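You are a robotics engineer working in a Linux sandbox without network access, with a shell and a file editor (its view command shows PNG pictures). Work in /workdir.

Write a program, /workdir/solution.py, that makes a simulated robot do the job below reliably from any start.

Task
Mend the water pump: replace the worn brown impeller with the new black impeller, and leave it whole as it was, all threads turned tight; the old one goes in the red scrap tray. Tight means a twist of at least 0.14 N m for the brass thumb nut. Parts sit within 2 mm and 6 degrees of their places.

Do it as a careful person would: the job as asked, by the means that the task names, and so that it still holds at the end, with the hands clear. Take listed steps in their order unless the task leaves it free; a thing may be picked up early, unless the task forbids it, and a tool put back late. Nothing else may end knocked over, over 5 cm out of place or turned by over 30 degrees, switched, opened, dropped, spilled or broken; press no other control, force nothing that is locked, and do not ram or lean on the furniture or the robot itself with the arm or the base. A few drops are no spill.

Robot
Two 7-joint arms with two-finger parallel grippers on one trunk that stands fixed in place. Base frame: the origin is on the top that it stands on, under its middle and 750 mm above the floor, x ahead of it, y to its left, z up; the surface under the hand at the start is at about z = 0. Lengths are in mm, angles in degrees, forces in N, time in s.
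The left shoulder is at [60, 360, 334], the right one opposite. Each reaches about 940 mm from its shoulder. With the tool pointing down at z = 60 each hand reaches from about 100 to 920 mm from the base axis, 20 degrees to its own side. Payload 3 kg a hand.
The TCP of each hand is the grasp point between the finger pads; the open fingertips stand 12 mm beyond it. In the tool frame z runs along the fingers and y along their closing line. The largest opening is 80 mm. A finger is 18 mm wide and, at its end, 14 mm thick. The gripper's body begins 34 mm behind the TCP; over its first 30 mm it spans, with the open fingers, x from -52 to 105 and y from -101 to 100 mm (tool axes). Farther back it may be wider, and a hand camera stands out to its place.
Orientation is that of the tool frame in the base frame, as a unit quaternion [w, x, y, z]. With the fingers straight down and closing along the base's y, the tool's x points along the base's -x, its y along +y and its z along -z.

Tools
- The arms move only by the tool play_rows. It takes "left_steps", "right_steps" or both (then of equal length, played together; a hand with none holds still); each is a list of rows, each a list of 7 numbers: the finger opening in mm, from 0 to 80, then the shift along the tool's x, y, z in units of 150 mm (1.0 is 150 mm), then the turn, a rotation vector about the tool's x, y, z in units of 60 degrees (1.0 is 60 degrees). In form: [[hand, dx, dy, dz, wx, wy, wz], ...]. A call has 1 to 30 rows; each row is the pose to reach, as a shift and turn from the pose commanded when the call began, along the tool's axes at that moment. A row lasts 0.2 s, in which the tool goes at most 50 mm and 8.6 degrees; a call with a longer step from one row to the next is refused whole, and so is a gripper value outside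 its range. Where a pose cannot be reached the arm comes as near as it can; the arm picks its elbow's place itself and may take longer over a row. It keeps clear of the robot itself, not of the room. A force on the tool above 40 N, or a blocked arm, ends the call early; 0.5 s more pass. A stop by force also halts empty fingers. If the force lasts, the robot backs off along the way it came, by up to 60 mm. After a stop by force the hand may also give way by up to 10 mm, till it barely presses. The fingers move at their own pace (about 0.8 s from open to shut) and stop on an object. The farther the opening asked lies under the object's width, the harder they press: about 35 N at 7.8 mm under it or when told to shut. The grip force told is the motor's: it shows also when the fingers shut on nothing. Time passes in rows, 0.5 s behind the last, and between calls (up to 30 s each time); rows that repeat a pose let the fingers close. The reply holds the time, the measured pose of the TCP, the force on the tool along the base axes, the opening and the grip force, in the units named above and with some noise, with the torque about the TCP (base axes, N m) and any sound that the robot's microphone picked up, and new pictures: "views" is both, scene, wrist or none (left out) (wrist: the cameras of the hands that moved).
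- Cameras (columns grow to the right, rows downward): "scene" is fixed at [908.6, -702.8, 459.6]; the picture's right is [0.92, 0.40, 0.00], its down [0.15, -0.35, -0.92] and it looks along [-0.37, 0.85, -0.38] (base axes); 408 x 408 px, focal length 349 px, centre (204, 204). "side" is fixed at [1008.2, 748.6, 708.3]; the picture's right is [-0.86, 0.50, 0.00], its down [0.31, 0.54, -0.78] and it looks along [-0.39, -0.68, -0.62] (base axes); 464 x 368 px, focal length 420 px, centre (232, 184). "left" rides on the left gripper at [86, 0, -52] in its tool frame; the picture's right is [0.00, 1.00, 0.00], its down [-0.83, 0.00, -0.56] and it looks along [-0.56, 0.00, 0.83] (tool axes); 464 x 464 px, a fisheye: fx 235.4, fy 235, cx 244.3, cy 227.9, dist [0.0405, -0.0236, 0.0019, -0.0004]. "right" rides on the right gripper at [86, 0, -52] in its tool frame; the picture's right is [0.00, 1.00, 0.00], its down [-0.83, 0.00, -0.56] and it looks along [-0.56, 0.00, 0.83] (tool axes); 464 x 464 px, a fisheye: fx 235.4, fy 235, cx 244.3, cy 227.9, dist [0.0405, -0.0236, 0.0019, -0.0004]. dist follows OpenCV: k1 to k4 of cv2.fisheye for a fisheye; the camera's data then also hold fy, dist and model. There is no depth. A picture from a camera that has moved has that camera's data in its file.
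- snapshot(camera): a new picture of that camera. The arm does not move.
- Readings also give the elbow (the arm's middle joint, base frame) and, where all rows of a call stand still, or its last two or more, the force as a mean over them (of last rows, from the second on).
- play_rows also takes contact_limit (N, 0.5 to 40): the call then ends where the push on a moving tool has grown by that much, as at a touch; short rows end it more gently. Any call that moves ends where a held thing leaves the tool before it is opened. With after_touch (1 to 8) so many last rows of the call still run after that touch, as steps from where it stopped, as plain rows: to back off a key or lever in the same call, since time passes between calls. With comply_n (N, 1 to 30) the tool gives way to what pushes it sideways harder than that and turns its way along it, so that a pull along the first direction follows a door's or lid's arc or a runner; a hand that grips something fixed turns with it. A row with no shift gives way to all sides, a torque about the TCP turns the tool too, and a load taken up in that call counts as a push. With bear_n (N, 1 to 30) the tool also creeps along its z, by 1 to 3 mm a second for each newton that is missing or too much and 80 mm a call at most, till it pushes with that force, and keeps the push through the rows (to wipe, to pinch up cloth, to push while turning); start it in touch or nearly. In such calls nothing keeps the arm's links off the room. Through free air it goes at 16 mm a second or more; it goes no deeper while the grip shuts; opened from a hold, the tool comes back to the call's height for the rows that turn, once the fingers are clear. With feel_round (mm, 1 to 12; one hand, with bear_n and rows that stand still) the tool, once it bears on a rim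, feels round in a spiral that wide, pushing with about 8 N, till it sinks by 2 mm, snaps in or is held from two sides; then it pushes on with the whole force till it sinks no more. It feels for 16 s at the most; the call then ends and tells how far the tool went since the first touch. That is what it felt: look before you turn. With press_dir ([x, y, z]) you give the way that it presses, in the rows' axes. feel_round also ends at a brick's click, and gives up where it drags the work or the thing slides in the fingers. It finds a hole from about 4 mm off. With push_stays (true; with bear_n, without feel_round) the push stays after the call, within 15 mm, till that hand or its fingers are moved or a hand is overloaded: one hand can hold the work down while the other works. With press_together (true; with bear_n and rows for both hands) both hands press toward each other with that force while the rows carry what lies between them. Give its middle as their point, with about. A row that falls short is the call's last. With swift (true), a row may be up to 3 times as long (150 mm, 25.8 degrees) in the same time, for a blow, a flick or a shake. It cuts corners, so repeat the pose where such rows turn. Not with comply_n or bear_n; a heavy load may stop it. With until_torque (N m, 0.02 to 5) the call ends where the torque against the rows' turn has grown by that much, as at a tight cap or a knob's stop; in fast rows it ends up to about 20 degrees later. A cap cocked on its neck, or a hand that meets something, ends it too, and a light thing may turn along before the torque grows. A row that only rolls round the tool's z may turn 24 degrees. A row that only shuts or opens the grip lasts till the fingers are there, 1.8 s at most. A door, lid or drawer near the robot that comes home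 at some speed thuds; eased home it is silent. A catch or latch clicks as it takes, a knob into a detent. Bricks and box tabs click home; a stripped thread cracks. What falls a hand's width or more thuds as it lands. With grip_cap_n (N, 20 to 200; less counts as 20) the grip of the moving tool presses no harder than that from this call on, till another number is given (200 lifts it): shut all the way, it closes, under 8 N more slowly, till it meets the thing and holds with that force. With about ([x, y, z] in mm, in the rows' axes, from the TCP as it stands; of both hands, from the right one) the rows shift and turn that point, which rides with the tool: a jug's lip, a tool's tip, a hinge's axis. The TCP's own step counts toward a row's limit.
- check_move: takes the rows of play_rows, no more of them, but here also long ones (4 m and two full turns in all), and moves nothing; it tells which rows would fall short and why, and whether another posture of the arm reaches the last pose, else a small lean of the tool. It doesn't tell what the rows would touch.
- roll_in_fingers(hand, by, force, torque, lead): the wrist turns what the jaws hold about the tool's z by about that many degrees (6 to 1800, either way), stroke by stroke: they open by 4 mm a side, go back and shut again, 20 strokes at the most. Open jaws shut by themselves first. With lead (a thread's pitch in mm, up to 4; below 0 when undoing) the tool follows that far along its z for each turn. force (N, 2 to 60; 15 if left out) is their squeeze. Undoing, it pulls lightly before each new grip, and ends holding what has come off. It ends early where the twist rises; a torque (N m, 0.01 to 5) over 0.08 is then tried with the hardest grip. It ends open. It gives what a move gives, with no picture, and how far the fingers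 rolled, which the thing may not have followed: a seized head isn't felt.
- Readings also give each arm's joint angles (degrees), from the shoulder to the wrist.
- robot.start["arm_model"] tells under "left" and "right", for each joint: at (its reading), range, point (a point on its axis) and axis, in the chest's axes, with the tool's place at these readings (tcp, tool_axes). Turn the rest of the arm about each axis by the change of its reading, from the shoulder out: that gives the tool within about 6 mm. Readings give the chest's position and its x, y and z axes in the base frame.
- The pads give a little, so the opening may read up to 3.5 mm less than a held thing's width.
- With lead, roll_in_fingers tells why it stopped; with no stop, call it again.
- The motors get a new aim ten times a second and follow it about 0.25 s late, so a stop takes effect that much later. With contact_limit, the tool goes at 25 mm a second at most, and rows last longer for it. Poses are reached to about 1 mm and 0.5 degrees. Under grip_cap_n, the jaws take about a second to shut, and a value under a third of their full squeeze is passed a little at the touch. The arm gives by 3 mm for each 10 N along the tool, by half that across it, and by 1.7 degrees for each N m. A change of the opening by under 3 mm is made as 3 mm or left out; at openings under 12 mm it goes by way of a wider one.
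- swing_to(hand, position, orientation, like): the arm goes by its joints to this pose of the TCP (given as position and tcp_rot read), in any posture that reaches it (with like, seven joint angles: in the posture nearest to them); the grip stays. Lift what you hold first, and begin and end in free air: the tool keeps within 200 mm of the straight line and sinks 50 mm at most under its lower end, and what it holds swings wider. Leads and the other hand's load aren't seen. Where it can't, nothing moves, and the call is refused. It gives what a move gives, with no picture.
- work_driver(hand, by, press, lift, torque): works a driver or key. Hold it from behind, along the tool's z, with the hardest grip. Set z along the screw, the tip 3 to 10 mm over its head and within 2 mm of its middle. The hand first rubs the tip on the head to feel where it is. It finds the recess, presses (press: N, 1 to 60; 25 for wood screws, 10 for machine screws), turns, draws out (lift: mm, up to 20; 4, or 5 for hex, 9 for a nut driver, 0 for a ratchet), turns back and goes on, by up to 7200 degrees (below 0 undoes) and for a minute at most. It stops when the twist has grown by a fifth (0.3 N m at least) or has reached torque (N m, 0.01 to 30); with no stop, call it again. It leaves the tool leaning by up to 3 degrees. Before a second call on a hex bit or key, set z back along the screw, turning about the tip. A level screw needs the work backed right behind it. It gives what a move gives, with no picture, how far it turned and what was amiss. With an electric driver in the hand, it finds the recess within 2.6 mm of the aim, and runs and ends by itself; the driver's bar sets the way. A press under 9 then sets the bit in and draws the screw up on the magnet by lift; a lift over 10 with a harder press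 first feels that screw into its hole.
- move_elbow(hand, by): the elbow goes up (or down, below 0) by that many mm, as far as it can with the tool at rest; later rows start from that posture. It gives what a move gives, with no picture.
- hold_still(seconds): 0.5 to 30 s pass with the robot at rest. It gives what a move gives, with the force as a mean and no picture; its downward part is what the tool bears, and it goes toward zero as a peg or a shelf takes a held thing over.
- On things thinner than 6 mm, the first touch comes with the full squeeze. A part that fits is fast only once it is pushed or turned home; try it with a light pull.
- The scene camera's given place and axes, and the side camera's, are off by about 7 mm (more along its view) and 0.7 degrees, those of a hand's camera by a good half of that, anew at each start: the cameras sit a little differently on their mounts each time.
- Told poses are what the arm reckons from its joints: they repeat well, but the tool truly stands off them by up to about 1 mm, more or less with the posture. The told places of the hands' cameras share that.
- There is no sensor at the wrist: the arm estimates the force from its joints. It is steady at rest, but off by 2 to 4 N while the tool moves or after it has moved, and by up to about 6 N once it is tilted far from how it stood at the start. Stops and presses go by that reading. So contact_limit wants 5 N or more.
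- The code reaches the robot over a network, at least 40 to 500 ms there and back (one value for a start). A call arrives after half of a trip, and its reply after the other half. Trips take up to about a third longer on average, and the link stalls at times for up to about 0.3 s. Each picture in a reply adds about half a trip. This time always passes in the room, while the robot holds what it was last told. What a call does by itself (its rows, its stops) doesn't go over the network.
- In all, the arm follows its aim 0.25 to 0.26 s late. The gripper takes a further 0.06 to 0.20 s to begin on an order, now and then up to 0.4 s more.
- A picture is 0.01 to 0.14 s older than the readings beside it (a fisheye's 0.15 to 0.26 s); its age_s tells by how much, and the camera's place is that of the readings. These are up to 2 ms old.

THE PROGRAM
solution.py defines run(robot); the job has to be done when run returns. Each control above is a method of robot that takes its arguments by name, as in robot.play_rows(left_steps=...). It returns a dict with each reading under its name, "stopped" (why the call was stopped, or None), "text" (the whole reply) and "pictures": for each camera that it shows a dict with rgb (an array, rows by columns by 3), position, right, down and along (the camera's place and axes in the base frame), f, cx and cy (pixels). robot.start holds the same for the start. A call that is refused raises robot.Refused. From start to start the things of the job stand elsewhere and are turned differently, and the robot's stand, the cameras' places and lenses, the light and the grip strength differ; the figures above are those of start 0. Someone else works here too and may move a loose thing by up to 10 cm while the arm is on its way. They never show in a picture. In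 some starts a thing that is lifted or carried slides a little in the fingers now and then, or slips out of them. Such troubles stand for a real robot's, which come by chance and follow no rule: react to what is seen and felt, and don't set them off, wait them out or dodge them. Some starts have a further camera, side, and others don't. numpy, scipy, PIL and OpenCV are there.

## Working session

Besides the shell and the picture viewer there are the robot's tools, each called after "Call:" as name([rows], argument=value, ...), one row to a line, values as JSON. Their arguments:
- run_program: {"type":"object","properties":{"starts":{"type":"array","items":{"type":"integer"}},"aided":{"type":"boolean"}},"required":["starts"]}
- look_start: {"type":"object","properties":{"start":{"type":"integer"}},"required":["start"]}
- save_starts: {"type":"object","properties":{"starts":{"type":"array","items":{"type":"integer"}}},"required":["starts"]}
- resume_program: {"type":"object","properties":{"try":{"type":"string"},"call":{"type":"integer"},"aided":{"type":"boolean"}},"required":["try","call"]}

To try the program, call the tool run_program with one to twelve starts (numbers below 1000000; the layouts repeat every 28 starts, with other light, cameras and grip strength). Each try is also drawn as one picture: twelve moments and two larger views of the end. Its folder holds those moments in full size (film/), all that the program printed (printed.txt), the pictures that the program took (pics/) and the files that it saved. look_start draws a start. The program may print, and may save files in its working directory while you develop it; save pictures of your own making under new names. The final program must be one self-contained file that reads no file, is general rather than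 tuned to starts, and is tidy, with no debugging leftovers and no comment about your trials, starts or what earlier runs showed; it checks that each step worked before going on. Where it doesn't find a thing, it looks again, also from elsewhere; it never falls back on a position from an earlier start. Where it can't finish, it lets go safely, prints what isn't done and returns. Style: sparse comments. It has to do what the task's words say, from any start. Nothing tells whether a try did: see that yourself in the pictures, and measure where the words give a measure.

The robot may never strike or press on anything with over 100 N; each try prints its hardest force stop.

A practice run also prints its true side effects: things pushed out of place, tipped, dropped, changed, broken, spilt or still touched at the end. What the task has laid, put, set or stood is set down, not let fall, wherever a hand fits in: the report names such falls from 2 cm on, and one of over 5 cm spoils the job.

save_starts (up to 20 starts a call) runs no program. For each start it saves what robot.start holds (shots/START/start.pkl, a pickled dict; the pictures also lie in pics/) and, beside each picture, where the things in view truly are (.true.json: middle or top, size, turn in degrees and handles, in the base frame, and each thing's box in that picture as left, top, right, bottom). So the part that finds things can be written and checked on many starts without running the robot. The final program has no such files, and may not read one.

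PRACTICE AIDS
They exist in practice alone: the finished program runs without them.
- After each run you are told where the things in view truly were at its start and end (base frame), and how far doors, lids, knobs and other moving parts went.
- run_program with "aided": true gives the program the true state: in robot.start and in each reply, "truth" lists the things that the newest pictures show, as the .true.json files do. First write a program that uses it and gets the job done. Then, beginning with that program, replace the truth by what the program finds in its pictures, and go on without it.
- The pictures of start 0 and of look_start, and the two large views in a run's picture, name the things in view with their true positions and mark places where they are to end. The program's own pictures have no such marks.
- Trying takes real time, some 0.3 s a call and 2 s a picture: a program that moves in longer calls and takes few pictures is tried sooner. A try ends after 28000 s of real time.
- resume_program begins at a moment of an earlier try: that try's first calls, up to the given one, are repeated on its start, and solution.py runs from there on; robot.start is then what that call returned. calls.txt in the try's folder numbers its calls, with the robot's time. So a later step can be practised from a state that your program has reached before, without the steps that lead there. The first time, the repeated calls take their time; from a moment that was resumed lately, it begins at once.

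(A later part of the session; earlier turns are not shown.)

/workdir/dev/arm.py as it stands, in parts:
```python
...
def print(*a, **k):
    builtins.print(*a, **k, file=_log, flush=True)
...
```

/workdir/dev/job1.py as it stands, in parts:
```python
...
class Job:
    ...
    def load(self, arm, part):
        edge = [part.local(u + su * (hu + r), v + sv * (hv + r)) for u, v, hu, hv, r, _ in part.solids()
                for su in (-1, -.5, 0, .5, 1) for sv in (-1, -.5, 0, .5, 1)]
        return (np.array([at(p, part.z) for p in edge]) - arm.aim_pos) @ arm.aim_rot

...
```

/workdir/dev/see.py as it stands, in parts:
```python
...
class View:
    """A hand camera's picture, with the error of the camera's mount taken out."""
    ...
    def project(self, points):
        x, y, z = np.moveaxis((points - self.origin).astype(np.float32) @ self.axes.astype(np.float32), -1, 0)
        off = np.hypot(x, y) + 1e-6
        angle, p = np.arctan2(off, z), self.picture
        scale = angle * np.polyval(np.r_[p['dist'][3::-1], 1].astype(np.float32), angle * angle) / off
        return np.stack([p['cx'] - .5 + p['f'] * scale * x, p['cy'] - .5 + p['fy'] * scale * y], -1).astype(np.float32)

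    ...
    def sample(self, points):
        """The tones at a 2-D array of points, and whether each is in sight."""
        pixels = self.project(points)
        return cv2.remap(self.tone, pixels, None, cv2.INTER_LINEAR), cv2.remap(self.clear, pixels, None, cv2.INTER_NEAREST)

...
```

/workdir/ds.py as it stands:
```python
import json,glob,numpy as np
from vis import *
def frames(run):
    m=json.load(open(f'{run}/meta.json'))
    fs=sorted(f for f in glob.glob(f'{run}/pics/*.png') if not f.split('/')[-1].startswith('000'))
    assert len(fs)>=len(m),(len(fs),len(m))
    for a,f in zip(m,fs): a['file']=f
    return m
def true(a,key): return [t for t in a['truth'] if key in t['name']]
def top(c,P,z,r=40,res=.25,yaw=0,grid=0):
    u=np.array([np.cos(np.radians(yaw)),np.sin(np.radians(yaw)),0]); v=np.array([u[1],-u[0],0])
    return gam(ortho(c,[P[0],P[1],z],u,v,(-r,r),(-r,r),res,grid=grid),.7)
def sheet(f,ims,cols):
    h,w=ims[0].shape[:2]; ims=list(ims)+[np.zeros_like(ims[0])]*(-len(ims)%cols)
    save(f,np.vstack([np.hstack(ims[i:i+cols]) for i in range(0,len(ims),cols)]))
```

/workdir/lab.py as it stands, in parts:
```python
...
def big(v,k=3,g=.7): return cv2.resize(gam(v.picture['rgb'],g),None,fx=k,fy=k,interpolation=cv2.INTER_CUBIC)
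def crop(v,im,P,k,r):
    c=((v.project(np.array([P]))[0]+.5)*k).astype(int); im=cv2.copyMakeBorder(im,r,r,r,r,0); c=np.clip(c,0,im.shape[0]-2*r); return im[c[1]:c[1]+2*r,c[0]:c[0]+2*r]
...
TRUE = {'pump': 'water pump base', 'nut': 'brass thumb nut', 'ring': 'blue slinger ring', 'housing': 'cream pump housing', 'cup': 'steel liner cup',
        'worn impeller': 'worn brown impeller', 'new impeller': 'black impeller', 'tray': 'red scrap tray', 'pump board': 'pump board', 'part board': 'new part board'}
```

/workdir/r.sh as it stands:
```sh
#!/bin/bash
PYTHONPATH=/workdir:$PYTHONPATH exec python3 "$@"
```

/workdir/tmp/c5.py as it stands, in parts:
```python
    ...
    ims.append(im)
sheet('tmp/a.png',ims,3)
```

Call:
run_program(starts=[37,38,39,40,41,42], aided=true)

```text
start 37: the program ran to its end; ended at 803 s after 456 calls; force stops 1, the hardest at 40 N; side effects: none; picture: runs/018_start37/film.png
truly, at the start (base frame, mm): water pump base middle [501.0, -29.0, 63.0], turned 97.0 degrees; black impeller middle [690.0, -240.0, 20.0], turned 2.0 degrees; cream pump housing middle [501.0, -29.0, 59.0], turned 97.0 degrees; blue slinger ring middle [501.0, -29.0, 81.0], turned 97.0 degrees; brass thumb nut middle [468.0, -84.0, 59.0], turned 97.0 degrees; brass thumb nut middle [455.0, 15.0, 59.0], turned 97.0 degrees; brass thumb nut middle [547.0, -74.0, 59.0], turned 97.0 degrees; brass thumb nut middle [534.0, 26.0, 59.0], turned 97.0 degrees; red scrap tray top [539.0, 283.0, 4.0], turned 91.0 degrees; red scrap tray middle [539.0, 283.0, 15.0], turned 91.0 degrees; new part board middle [646.0, -284.0, 11.0], turned 90.0 degrees; pump board middle [445.0, -300.0, 5.0], turned 90.0 degrees
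truly, at the end (base frame, mm): 
truly, parts that move: plug tester hood turns from 0 (shut) to 100 (open) degrees: -0 at the start, -0 to -0 on the way, -0 at the end; spark plug tester test key slides from 0 (shut) to 2 (open) mm: -0 at the start, -0 to -0 on the way, -0 at the end

start 38: the program ran to its end; ended at 734 s after 468 calls; force stops 1, the hardest at 40 N; side effects: pump worn was dropped, not set down; picture: runs/018_start38/film.png
truly, at the start (base frame, mm): water pump base middle [505.0, -11.0, 63.0], turned 97.0 degrees; black impeller middle [706.0, -317.0, 19.0], turned 131.0 degrees; cream pump housing middle [505.0, -11.0, 59.0], turned 97.0 degrees; blue slinger ring middle [505.0, -11.0, 81.0], turned 97.0 degrees; brass thumb nut middle [472.0, -65.0, 59.0], turned 97.0 degrees; brass thumb nut middle [459.0, 34.0, 59.0], turned 97.0 degrees; brass thumb nut middle [551.0, -55.0, 59.0], turned 97.0 degrees; brass thumb nut middle [538.0, 44.0, 59.0], turned 97.0 degrees; red scrap tray top [547.0, 266.0, 4.0], turned 90.0 degrees; red scrap tray middle [547.0, 266.0, 15.0], turned 90.0 degrees; new part board middle [645.0, -295.0, 11.0], turned 90.0 degrees; pump board middle [445.0, -300.0, 5.0], turned 90.0 degrees
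truly, at the end (base frame, mm): water pump base middle [505.0, -11.0, 63.0], turned 97.0 degrees; steel liner cup middle [517.0, -202.0, 22.0], turned -56.0 degrees; black impeller middle [705.0, -317.0, 18.0], turned 134.0 degrees; cream pump housing middle [395.0, -314.0, 26.0], turned 0.0 degrees; blue slinger ring middle [504.0, -101.0, 28.0], turned 30.0 degrees; brass thumb nut middle [535.0, -396.0, 19.0], turned 79.0 degrees; brass thumb nut middle [426.0, -151.0, 10.0], turned -4.0 degrees; brass thumb nut middle [485.0, -395.0, 19.0], turned -159.0 degrees; brass thumb nut middle [652.0, 77.0, 10.0], turned -24.0 degrees; worn brown impeller middle [400.0, -64.0, 11.0], turned 131.0 degrees; red scrap tray top [547.0, 266.0, 4.0], turned 90.0 degrees; new part board middle [643.0, -296.0, 11.0], turned 90.0 degrees; pump board middle [445.0, -300.0, 5.0], turned 90.0 degrees; used spark plug middle [426.0, 645.0, 45.0], turned 0.0 degrees; used spark plug middle [390.0, 645.0, 45.0], turned 0.0 degrees; spark plug block middle [426.0, 645.0, 15.0], turned 0.0 degrees
truly, parts that move: plug tester hood turns from 0 (shut) to 100 (open) degrees: -0 at the start, -0 to -0 on the way, -0 at the end; spark plug tester test key slides from 0 (shut) to 2 (open) mm: -0 at the start, -0 to -0 on the way, -0 at the end

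start 39: the program ran to its end; ended at 818 s after 543 calls; force stops 0; side effects: pump worn was dropped, not set down; picture: runs/018_start39/film.png
truly, at the start (base frame, mm): water pump base middle [457.0, 31.0, 63.0], turned 68.0 degrees; black impeller middle [697.0, -293.0, 20.0], turned 75.0 degrees; cream pump housing middle [457.0, 31.0, 59.0], turned 68.0 degrees; blue slinger ring middle [457.0, 31.0, 81.0], turned 68.0 degrees; brass thumb nut middle [401.0, 0.0, 59.0], turned 68.0 degrees; brass thumb nut middle [439.0, 92.0, 59.0], turned 68.0 degrees; brass thumb nut middle [475.0, -31.0, 59.0], turned 68.0 degrees; brass thumb nut middle [513.0, 62.0, 59.0], turned 68.0 degrees; red scrap tray top [551.0, 270.0, 4.0], turned 89.0 degrees; red scrap tray middle [551.0, 270.0, 15.0], turned 89.0 degrees; pump board middle [445.0, -300.0, 5.0], turned 90.0 degrees; new part board middle [645.0, -295.0, 11.0], turned 90.0 degrees
truly, at the end (base frame, mm): water pump base middle [457.0, 31.0, 63.0], turned 68.0 degrees; black impeller middle [697.0, -294.0, 20.0], turned 76.0 degrees; cream pump housing middle [393.0, -315.0, 26.0], turned 2.0 degrees; blue slinger ring middle [416.0, -151.0, 5.0], turned 1.0 degrees; brass thumb nut middle [534.0, -395.0, 19.0], turned -140.0 degrees; brass thumb nut middle [386.0, -395.0, 19.0], turned -69.0 degrees; brass thumb nut middle [486.0, -395.0, 19.0], turned -156.0 degrees; brass thumb nut middle [436.0, -395.0, 19.0], turned 114.0 degrees; worn brown impeller middle [452.0, -6.0, 65.0], turned -1.0 degrees; red scrap tray top [551.0, 270.0, 4.0], turned 89.0 degrees; new part board middle [645.0, -296.0, 11.0], turned 90.0 degrees; pump board middle [445.0, -300.0, 5.0], turned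 90.0 degrees; used spark plug middle [426.0, 645.0, 45.0], turned 0.0 degrees; used spark plug middle [390.0, 645.0, 45.0], turned 0.0 degrees; spark plug block middle [426.0, 645.0, 15.0], turned 0.0 degrees; plug tester hood middle [182.0, 750.0, 127.0], turned to -0.0 degrees (shut 0.0, open 100.0)
truly, parts that move: plug tester hood turns from 0 (shut) to 100 (open) degrees: -0 at the start, -0 to -0 on the way, -0 at the end; spark plug tester test key slides from 0 (shut) to 2 (open) mm: -0 at the start, -0 to -0 on the way, -0 at the end

start 40: the program ran to its end; ended at 754 s after 454 calls; force stops 1, the hardest at 40 N; side effects: pump worn was dropped, not set down; picture: runs/018_start40/film.png
truly, at the start (base frame, mm): water pump base middle [455.0, 109.0, 63.0], turned 65.0 degrees; black impeller middle [649.0, -131.0, 19.0], turned 127.0 degrees; cream pump housing middle [455.0, 109.0, 59.0], turned 65.0 degrees; blue slinger ring middle [455.0, 109.0, 81.0], turned 65.0 degrees; brass thumb nut middle [397.0, 80.0, 59.0], turned 65.0 degrees; brass thumb nut middle [439.0, 171.0, 59.0], turned 65.0 degrees; brass thumb nut middle [470.0, 47.0, 59.0], turned 65.0 degrees; brass thumb nut middle [512.0, 138.0, 59.0], turned 65.0 degrees; red scrap tray top [536.0, 440.0, 4.0], turned 91.0 degrees; red scrap tray middle [536.0, 440.0, 15.0], turned 91.0 degrees; pump board middle [445.0, -200.0, 5.0], turned 90.0 degrees
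truly, at the end (base frame, mm): water pump base middle [453.0, 108.0, 63.0], turned 65.0 degrees; black impeller middle [648.0, -130.0, 18.0], turned 127.0 degrees; cream pump housing middle [426.0, 26.0, 56.0], turned 65.0 degrees; blue slinger ring middle [494.0, -63.0, 5.0], turned 59.0 degrees; brass thumb nut middle [393.0, -10.0, 10.0], turned -132.0 degrees; brass thumb nut middle [421.0, -20.0, 10.0], turned -21.0 degrees; brass thumb nut middle [454.0, -38.0, 10.0], turned -22.0 degrees; brass thumb nut middle [533.0, 35.0, 10.0], turned 70.0 degrees; worn brown impeller middle [461.0, 91.0, 63.0], turned 26.0 degrees; red scrap tray top [536.0, 440.0, 4.0], turned 91.0 degrees; new part board middle [658.0, -199.0, 11.0], turned 91.0 degrees; pump board middle [445.0, -200.0, 5.0], turned 90.0 degrees; red scrap tray middle [536.0, 440.0, 15.0], turned 91.0 degrees; used spark plug middle [426.0, 745.0, 45.0], turned 0.0 degrees; used spark plug middle [390.0, 745.0, 45.0], turned 0.0 degrees; spark plug block middle [426.0, 745.0, 15.0], turned 0.0 degrees

start 41: the program ran to its end; ended at 648 s after 415 calls; force stops 0; side effects: none; picture: runs/018_start41/film.png
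truly, at the start (base frame, mm): water pump base middle [538.0, 9.0, 63.0], turned 83.0 degrees; black impeller middle [678.0, -382.0, 11.0], turned -49.0 degrees; cream pump housing middle [538.0, 9.0, 59.0], turned 83.0 degrees; blue slinger ring middle [538.0, 9.0, 81.0], turned 83.0 degrees; brass thumb nut middle [492.0, -36.0, 59.0], turned 83.0 degrees; brass thumb nut middle [504.0, 64.0, 59.0], turned 83.0 degrees; brass thumb nut middle [572.0, -45.0, 59.0], turned 83.0 degrees; brass thumb nut middle [584.0, 54.0, 59.0], turned 83.0 degrees; red scrap tray top [548.0, 264.0, 4.0], turned 89.0 degrees; new part board middle [654.0, -269.0, 11.0], turned 91.0 degrees; pump board middle [440.0, -282.0, 5.0], turned 89.0 degrees; red scrap tray middle [548.0, 264.0, 15.0], turned 89.0 degrees
truly, at the end (base frame, mm): water pump base middle [538.0, 9.0, 63.0], turned 83.0 degrees; steel liner cup middle [528.0, -107.0, 20.0], turned -76.0 degrees; black impeller middle [678.0, -380.0, 11.0], turned -46.0 degrees; cream pump housing middle [386.0, -296.0, 26.0], turned 1.0 degrees; blue slinger ring middle [500.0, -321.0, 14.0], turned 0.0 degrees; brass thumb nut middle [482.0, -139.0, 10.0], turned -26.0 degrees; brass thumb nut middle [375.0, -2.0, 10.0], turned -111.0 degrees; brass thumb nut middle [480.0, -376.0, 19.0], turned -69.0 degrees; brass thumb nut middle [401.0, -194.0, 19.0], turned -6.0 degrees; worn brown impeller middle [429.0, -152.0, 17.0], turned 14.0 degrees; red scrap tray top [548.0, 264.0, 4.0], turned 89.0 degrees; new part board middle [654.0, -269.0, 11.0], turned 91.0 degrees; pump board middle [440.0, -282.0, 5.0], turned 89.0 degrees; used spark plug middle [426.0, 645.0, 45.0], turned 0.0 degrees; used spark plug middle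 [390.0, 645.0, 45.0], turned 0.0 degrees; spark plug block middle [426.0, 645.0, 15.0], turned 0.0 degrees
truly, parts that move: plug tester hood turns from 0 (shut) to 100 (open) degrees: -0 at the start, -0 to -0 on the way, -0 at the end

start 42: the program ran to its end; ended at 958 s after 545 calls; force stops 0; side effects: pump worn was dropped, not set down; picture: runs/018_start42/film.png
truly, at the start (base frame, mm): water pump base middle [463.0, 5.0, 63.0], turned 122.0 degrees; black impeller middle [706.0, -293.0, 19.0], turned -150.0 degrees; cream pump housing middle [463.0, 5.0, 59.0], turned 122.0 degrees; blue slinger ring middle [463.0, 5.0, 81.0], turned 122.0 degrees; brass thumb nut middle [455.0, -59.0, 59.0], turned 122.0 degrees; brass thumb nut middle [402.0, 26.0, 59.0], turned 122.0 degrees; brass thumb nut middle [523.0, -16.0, 59.0], turned 122.0 degrees; brass thumb nut middle [470.0, 69.0, 59.0], turned 122.0 degrees; red scrap tray top [564.0, 288.0, 4.0], turned 90.0 degrees; red scrap tray middle [564.0, 288.0, 15.0], turned 90.0 degrees; pump board middle [445.0, -300.0, 5.0], turned 90.0 degrees; new part board middle [645.0, -295.0, 11.0], turned 90.0 degrees
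truly, at the end (base frame, mm): water pump base middle [463.0, 5.0, 63.0], turned 122.0 degrees; steel liner cup middle [565.0, -170.0, 19.0], turned -21.0 degrees; black impeller middle [705.0, -292.0, 17.0], turned -148.0 degrees; cream pump housing middle [396.0, -314.0, 26.0], turned 0.0 degrees; blue slinger ring middle [522.0, -183.0, 14.0], turned 6.0 degrees; brass thumb nut middle [535.0, -395.0, 19.0], turned 40.0 degrees; brass thumb nut middle [386.0, -396.0, 19.0], turned 69.0 degrees; brass thumb nut middle [486.0, -395.0, 19.0], turned -114.0 degrees; brass thumb nut middle [435.0, -395.0, 19.0], turned -80.0 degrees; red scrap tray top [564.0, 288.0, 4.0], turned 90.0 degrees; new part board middle [637.0, -298.0, 11.0], turned 89.0 degrees; pump board middle [445.0, -300.0, 5.0], turned 90.0 degrees; used spark plug middle [426.0, 645.0, 45.0], turned 0.0 degrees; used spark plug middle [390.0, 645.0, 45.0], turned 0.0 degrees; spark plug block middle [426.0, 645.0, 15.0], turned 0.0 degrees; plug tester hood middle [182.0, 750.0, 127.0], turned to -0.0 degrees (shut 0.0, open 100.0)
truly, parts that move: plug tester hood turns from 0 (shut) to 100 (open) degrees: -0 at the start, -0 to -0 on the way, -0 at the end; spark plug tester test key slides from 0 (shut) to 2 (open) mm: -0 at the start, -0 to -0 on the way, -0 at the end
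```

```bash
cd /workdir; cat runs/018_*/log.txt | grep -E '^DROP' | sed 's/  */ /g; s/\[ /[/g; s/from z//; s/moved/mv/; s/DROP //; s/\.\]/]/; s/\. / /g; s/\.0 / /g' | sort | awk '{printf "%s | ", $0} NR%3==0 {print ""}'; echo; grep -E 'lost|SLIP|Lost|Error' runs/018_*/log.txt | cut -c1-120
```

```text
cup  106 mv 15 z 13 tilt 0 uv [-141 52] | cup  124 mv 83 z 22 tilt 180 uv [-191 11] | cup  127 mv 181 z 26 tilt 90 uv [-147 104] | 
cup  128 mv 126 z 19 tilt 164 uv [-202 6] | cup  154 mv 37 z 66 tilt 31 uv [-34 -15] | cup  154 mv 51 z 104 tilt 66 uv [-8 1] | 
cup  70 mv 48 z 22 tilt 0 uv [-215 -120] | cup  74 mv 22 z 18 tilt 12 uv [-134 5] | cup  90 mv 37 z 18 tilt 13 uv [-134 23] | 
housing  123 mv 19 z 43 tilt 17 uv [-116 68] | housing  140 mv 39 z 44 tilt 15 uv [-124 -19] | housing  152 mv 27 z 58 tilt 34 uv [-73 52] | 
housing  159 mv 21 z 53 tilt 29 uv [-64 59] | housing  168 mv 43 z 41 tilt 21 uv [-121 11] | housing  168 mv 60 z 42 tilt 16 uv [-136 55] | 
housing  168 mv 64 z 43 tilt 17 uv [-125 10] | housing  168 mv 67 z 54 tilt 29 uv [-74 40] | housing  168 mv 85 z 56 tilt 47 uv [-85 -10] | 
housing  80 mv 32 z 26 tilt 0 uv [-221 199] | housing  88 mv 55 z 33 tilt 8 uv [-153 78] | housing  89 mv 39 z 26 tilt 0 uv [-247 86] | 
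nut  100 mv 1 z 65 tilt 0 uv [-49 -41] | nut  100 mv 81 z 10 tilt 90 uv [-127 -63] | nut  101 mv 52 z 23 tilt 0 uv [-81 -67] | 
nut  102 mv 99 z 10 tilt 90 uv [-154 38] | nut  103 mv 107 z 10 tilt 180 uv [-31 160] | nut  103 mv 19 z 10 tilt 0 uv [-116 -30] | 
nut  103 mv 52 z 23 tilt 0 uv [-89 -26] | nut  103 mv 63 z 10 tilt 180 uv [-129 5] | nut  104 mv 14 z 10 tilt 0 uv [-113 -23] | 
nut  104 mv 30 z 23 tilt 0 uv [-93 -5] | nut  107 mv 54 z 60 tilt 0 uv [-2 -51] | nut  108 mv 66 z 10 tilt 180 uv [-32 -103] | 
nut  131 mv 59 z 10 tilt 0 uv [-119 81] | nut  132 mv 41 z 60 tilt 90 uv [-45 -24] | nut  147 mv 126 z 10 tilt 0 uv [-2 -105] | 
nut  153 mv 21 z 60 tilt 0 uv [-52 9] | nut  157 mv 69 z 60 tilt 90 uv [19 -41] | nut  54 mv 72 z 10 tilt 0 uv [-81 129] | 
nut  61 mv 41 z 10 tilt 0 uv [-127 23] | nut  61 mv 70 z 19 tilt 0 uv [-194 137] | nut  62 mv 56 z 19 tilt 0 uv [-275 -135] | 
nut  62 mv 64 z 19 tilt 0 uv [-251 25] | nut  63 mv 18 z 19 tilt 0 uv [-220 -106] | nut  65 mv 51 z 19 tilt 0 uv [-289 121] | 
nut  65 mv 54 z 19 tilt 0 uv [-288 24] | nut  67 mv 18 z 19 tilt 0 uv [-260 27] | nut  68 mv 64 z 19 tilt 0 uv [-310 -21] | 
nut  69 mv 0 z 10 tilt 90 uv [-129 94] | nut  69 mv 90 z 19 tilt 180 uv [-282 -18] | nut  70 mv 63 z 19 tilt 0 uv [-295 -172] | 
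nut  71 mv 54 z 19 tilt 0 uv [-325 -197] | nut  71 mv 68 z 19 tilt 0 uv [-267 -130] | nut  72 mv 55 z 19 tilt 0 uv [-328 -67] | 
nut  72 mv 60 z 19 tilt 0 uv [-299 40] | nut  72 mv 62 z 19 tilt 0 uv [-284 142] | nut  73 mv 12 z 10 tilt 0 uv [-60 115] | 
nut  73 mv 52 z 19 tilt 0 uv [-307 127] | nut  74 mv 58 z 19 tilt 0 uv [-255 110] | nut  75 mv 11 z 19 tilt 0 uv [-163 30] | 
nut  75 mv 61 z 19 tilt 0 uv [-244 21] | nut  76 mv 57 z 19 tilt 0 uv [-254 -106] | nut  77 mv 19 z 19 tilt 0 uv [-311 22] | 
nut  78 mv 30 z 19 tilt 0 uv [-291 -142] | nut  80 mv 28 z 19 tilt 0 uv [-225 123] | nut  82 mv 26 z 19 tilt 0 uv [-250 -132] | 
nut  83 mv 67 z 10 tilt 0 uv [-138 99] | nut  84 mv 23 z 19 tilt 0 uv [-234 -3] | nut  85 mv 15 z 19 tilt 0 uv [-239 22] | 
nut  86 mv 26 z 19 tilt 0 uv [-124 159] | nut  88 mv 39 z 10 tilt 0 uv [-165 -32] | nut  89 mv 68 z 10 tilt 180 uv [-95 88] | 
nut  90 mv 28 z 19 tilt 0 uv [-172 -83] | nut  91 mv 43 z 10 tilt 0 uv [-120 -86] | nut  94 mv 55 z 10 tilt 0 uv [-132 -29] | 
nut  95 mv 38 z 23 tilt 0 uv [-91 0] | nut  97 mv 114 z 10 tilt 180 uv [69 -157] | nut  97 mv 61 z 23 tilt 0 uv [-97 -65] | 
ring  105 mv 34 z 10 tilt 19 uv [-138 17] | ring  108 mv 21 z 5 tilt 180 uv [-138 -109] | ring  120 mv 22 z 5 tilt 0 uv [-139 1] | 
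ring  130 mv 5 z 28 tilt 90 uv [-89 7] | ring  138 mv 22 z 55 tilt 180 uv [-55 -40] | ring  148 mv 126 z 10 tilt 161 uv [-173 47] | 
ring  154 mv 20 z 91 tilt 90 uv [-20 1] | ring  84 mv 53 z 14 tilt 0 uv [-221 -1] | ring  96 mv 36 z 14 tilt 0 uv [-178 87] | 
ring  98 mv 37 z 14 tilt 0 uv [-177 25] | worn impeller  135 mv 72 z 63 tilt 90 uv [-12 -14] | worn impeller  140 mv 59 z 19 tilt 21 uv [-133 103] | 
worn impeller  148 mv 32 z 65 tilt 90 uv [-36 -9] | worn impeller  154 mv 45 z 129 tilt 22 uv [-4 -1] | worn impeller  154 mv 82 z 11 tilt 180 uv [-40 111] | 
worn impeller  70 mv 23 z 20 tilt 0 uv [-142 105] | worn impeller  74 mv 32 z 18 tilt 19 uv [-175 87] | worn impeller  96 mv 75 z 22 tilt 90 uv [-158 56] | 
worn impeller  98 mv 21 z 20 tilt 28 uv [-103 76] | 
runs/018_start37/log.txt:  lost could not take nut
runs/018_start37/log.txt:  lost could not take worn impeller
runs/018_start37/log.txt:    raise Lost('could not take ' + part.name)
runs/018_start37/log.txt:<run_path>.Lost: could not take new impeller
runs/018_start38/log.txt:    raise Lost('could not take ' + part.name)
runs/018_start38/log.txt:<run_path>.Lost: could not take new impeller
runs/018_start39/log.txt:   SLIP cup t 674.4 p [457.7  33.1 145.3] e [0. 0. 0.] [0. 0. 0.] y 68/45 f [-1.3 -0.8 -1.8] T 
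runs/018_start39/log.txt:    raise Lost('could not take ' + part.name)
runs/018_start39/log.txt:<run_path>.Lost: could not take new impeller
runs/018_start40/log.txt:   SLIP nut t 239.2 p [470.2  46.8 100.8] e [0. 0. 0.] [0. 0. 0.] y -20/-0 f [-1.   0.7  0.8] T
runs/018_start40/log.txt:  lost could not take nut
runs/018_start40/log.txt:    raise Lost('could not take ' + part.name)
runs/018_start40/log.txt:<run_path>.Lost: could not take new impeller
runs/018_start41/log.txt:   SLIP worn impeller t 607.6 p [ 430.3 -153.1   26.3] e [0. 0. 0.] [0. 0. 0.] y 16/-0 f [-0.2 
runs/018_start41/log.txt:    raise Lost('could not take ' + part.name)
runs/018_start41/log.txt:<run_path>.Lost: could not take new impeller
runs/018_start42/log.txt:    raise Lost('could not take ' + part.name)
runs/018_start42/log.txt:<run_path>.Lost: could not take new impeller
```

```bash
cd /workdir; grep -h -E 'took (new|worn|ring)' runs/018_start{38,41,42}/log.txt | sed 's/  */ /g; s/\[ /[/g' | sed -E 's/ e \[.* y / y /; s/ f \[.* w / w /; s/ q .*//' | awk '{printf "%s | ", $0} NR%2==0 {print ""}'; echo; grep -h -B12 'lost could not take nut' runs/018_start{37,40}/log.txt | sed 's/  */ /g; s/\[ /[/g' | cut -c1-150 | grep -E 'DROP|tight|!|took'
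```

```text
 took ring t 500.5 p [503.7 -7.5 93. ] y 97/45 w 30.8 gf 34.2 |  took ring t 528.3 p [504.2 -189.5 25.2] y 6/45 w 27.9 gf 16.6 | 
 took worn impeller t 651.4 p [504.5 -9. 58.4] y 99/45 w 46.8 gf 34.0 |  took worn impeller t 678.4 p [441.7 -122.5 25.7] y 60/-0 w 38.1 gf 7.4 | 
 took new impeller t 706.5 p [706. -316.8 25.8] y 13/0 w 32.3 gf 32.1 |  took new impeller t 715.0 p [705.2 -316.9 24.8] y 13/0 w 32.5 gf 32.0 | 
 took new impeller t 723.5 p [704.8 -317. 24.4] y 14/0 w 32.5 gf 32.7 |  took new impeller t 732.0 p [705.5 -316.8 24.2] y 15/0 w 32.5 gf 31.9 | 
 took ring t 409.6 p [538.3 10.4 92.4] y 83/45 w 30.8 gf 42.4 |  took ring t 436.8 p [513.5 -209.6 24.7] y 9/45 w 27.6 gf 19.0 | 
 took ring t 459.8 p [519.9 -129.3 16.1] y 44/0 w 27.6 gf 19.8 |  took worn impeller t 572.1 p [538.4 10.8 58.8] y 85/45 w 46.7 gf 43.5 | 
 took worn impeller t 600.0 p [430. -153.9 23.5] y 16/0 w 34.7 gf 25.2 |  took worn impeller t 607.1 p [430.3 -152.9 23.5] y 16/0 w 38.4 gf 11.7 | 
 took new impeller t 620.4 p [677.9 -382.2 16.9] y 13/0 w 31.3 gf 42.5 |  took new impeller t 628.8 p [677.7 -382.1 17.1] y 13/0 w 30.8 gf 40.6 | 
 took new impeller t 637.2 p [678.5 -381.5 16.7] y 13/0 w 31.1 gf 38.4 |  took new impeller t 645.4 p [678.1 -380.8 16.8] y 15/0 w 31.1 gf 40.0 | 
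 took ring t 675.2 p [462.7 6.2 91.9] y 122/45 w 31.0 gf 39.2 |  took ring t 706.6 p [485.8 -191.9 25.3] y -7/45 w 28.3 gf 17.3 | 
 took worn impeller t 890.3 p [461.6 6.5 59.5] y 124/45 w 46.5 gf 38.7 |  took new impeller t 924.0 p [706. -293. 25.5] y -28/0 w 31.4 gf 35.8 | 
 took new impeller t 933.9 p [706. -292.1 25.3] y -28/0 w 32.1 gf 36.5 |  took new impeller t 943.6 p [705.7 -291.7 24.5] y -29/0 w 32.3 gf 35.2 | 
 took new impeller t 954.9 p [706. -291.6 25.6] y 30/0 w 31.9 gf 37.1 | 
DROP nut from z 75 moved 11 z 19.0 tilt 0 uv [-163. 30.]
 took nut t 145.0 p [491. -193.7 28.5] e [0.05 0.35 -0.5 ] [0.11 -0.12 0.25] y -3/0 f [0.1 -0.6 1.7] T [0.13 0.1 0.04] w 20.5 gf 35.1 q [6 25 12 142 -
DROP nut from z 69 moved 90 z 19.0 tilt 180 uv [-282. -18.]
DROP nut from z 103 moved 52 z 23.0 tilt 0 uv [-89. -26.]
 tight nut 21.5
 tight nut 21.5
 tight nut 21.5
 tight nut 21.5
 ! 268.9 ['stopped in row 3 (right hand): the force on the tool passed its limit at 40 N (the readings are from after the'] [538.4 -114.6 52.6] [-0.6 
DROP nut from z 88 moved 39 z 10.0 tilt 0 uv [-165. -32.]
 took nut t 502.2 p [412.1 -55.6 20.5] e [0. -0.5 0.5] [0.19 -0.12 0. ] y -65/0 f [-1. 0.8 2.3] T [-0.06 -0.07 -0.06] w 21.1 gf 37.6 q [43 26 -2 142 4
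DROP nut from z 104 moved 14 z 10.0 tilt 0 uv [-113. -23.]
 tight nut 12.5
 tight nut 12.5
 tight nut 12.5
 tight nut 12.5
 ! 548.0 ['stopped in row 5 (right hand): the force on the tool passed its limit at 40 N (the readings are from after the'] [425.7 -4.7 31.3] [0.6 1.3
```

```bash
cd /workdir; cat > tmp/c8.py <<'E'
from lab import *
def wgl(t): return np.array([t[0]-t[2],t[1]-(t[0]+t[2])/2,t.mean()])
A=[]
for f in sorted(glob.glob('shots/*/pics/*_right.png'))+sorted(glob.glob('shots/*/pics/*_left.png'))+sorted(glob.glob('runs/01[2358]*/pics/000_right.png')):
    v=View(load(f),np.zeros(6)); g=np.dstack(np.meshgrid(np.arange(380,720,8.),np.arange(-200,420,8.))); t,ok=v.sample(np.dstack([g,0*g[...,0]])); t=t[(ok>0)&(v.project(np.dstack([g,0*g[...,0]]))[...,1]<290)]
    if len(t)<200: continue
    W=t[:,0]-t[:,2]; tab=np.median(t[W<np.percentile(W,60)],0); A.append(np.r_[wgl(v.tone[425:445,200:290].mean((0,1))),wgl(tab)])
A=np.array(A); print(len(A)); print('min',A.min(0),'\nmed',np.median(A,0),'\nmax',A.max(0),'\nsd',A.std(0),'\nsd diff',(A[:,:3]-A[:,3:]).std(0))
for run in ('runs/013_start28','runs/018_start40'):
    m=frames(run); P=np.array([wgl(View(load(a['file']),np.zeros(6)).tone[425:445,200:290].mean((0,1))) for a in m[1::4]]); print(run,P.min(0),np.median(P,0),P.max(0))
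E
./r.sh tmp/c8.py; cat > tmp/c9.py <<'E'
from lab import *
ims=[]
for run in sorted(glob.glob('runs/018_*')):
    m=frames(run)
    for i,a in enumerate(m):
        if a['tag'].startswith('close') and m[i-1]['tag'].startswith('dropped'):
            k=a['tag'][6:]; T=true(a,TRUE[k]); 
            if not T: continue
            t=min(T,key=lambda t:np.hypot(*(np.array(t['centre'])-a['pos'])[:2]))
            if t['tilt']>25:
                v=View(load(a['file']),np.zeros(6)); r={'housing':150,'nut':50}.get(k,80); im=cv2.resize(crop(v,big(v,2),t['centre'],2,r),(200,200)); cv2.putText(im,'%s %d'%(k[:7],t['tilt']),(3,14),0,.5,(255,255,0),1); ims.append(im)
sheet('tmp/a.png',ims,7)
E
./r.sh tmp/c9.py
```

```text
80
min [-0.08 -0.03  4.54 -0.4   0.05  4.72] 
med [ 0.07  0.01  5.   -0.24  0.08  4.93] 
max [ 0.24  0.04  5.3  -0.09  0.11  5.17] 
sd [0.06 0.01 0.14 0.07 0.01 0.1 ] 
sd diff [0.02 0.   0.11]
runs/013_start28 [ 0.05 -0.02  4.74] [ 0.2  -0.02  5.01] [0.25 0.01 5.35]
runs/018_start40 [0.06 0.   4.84] [0.09 0.   5.09] [0.19 0.02 5.38]
```

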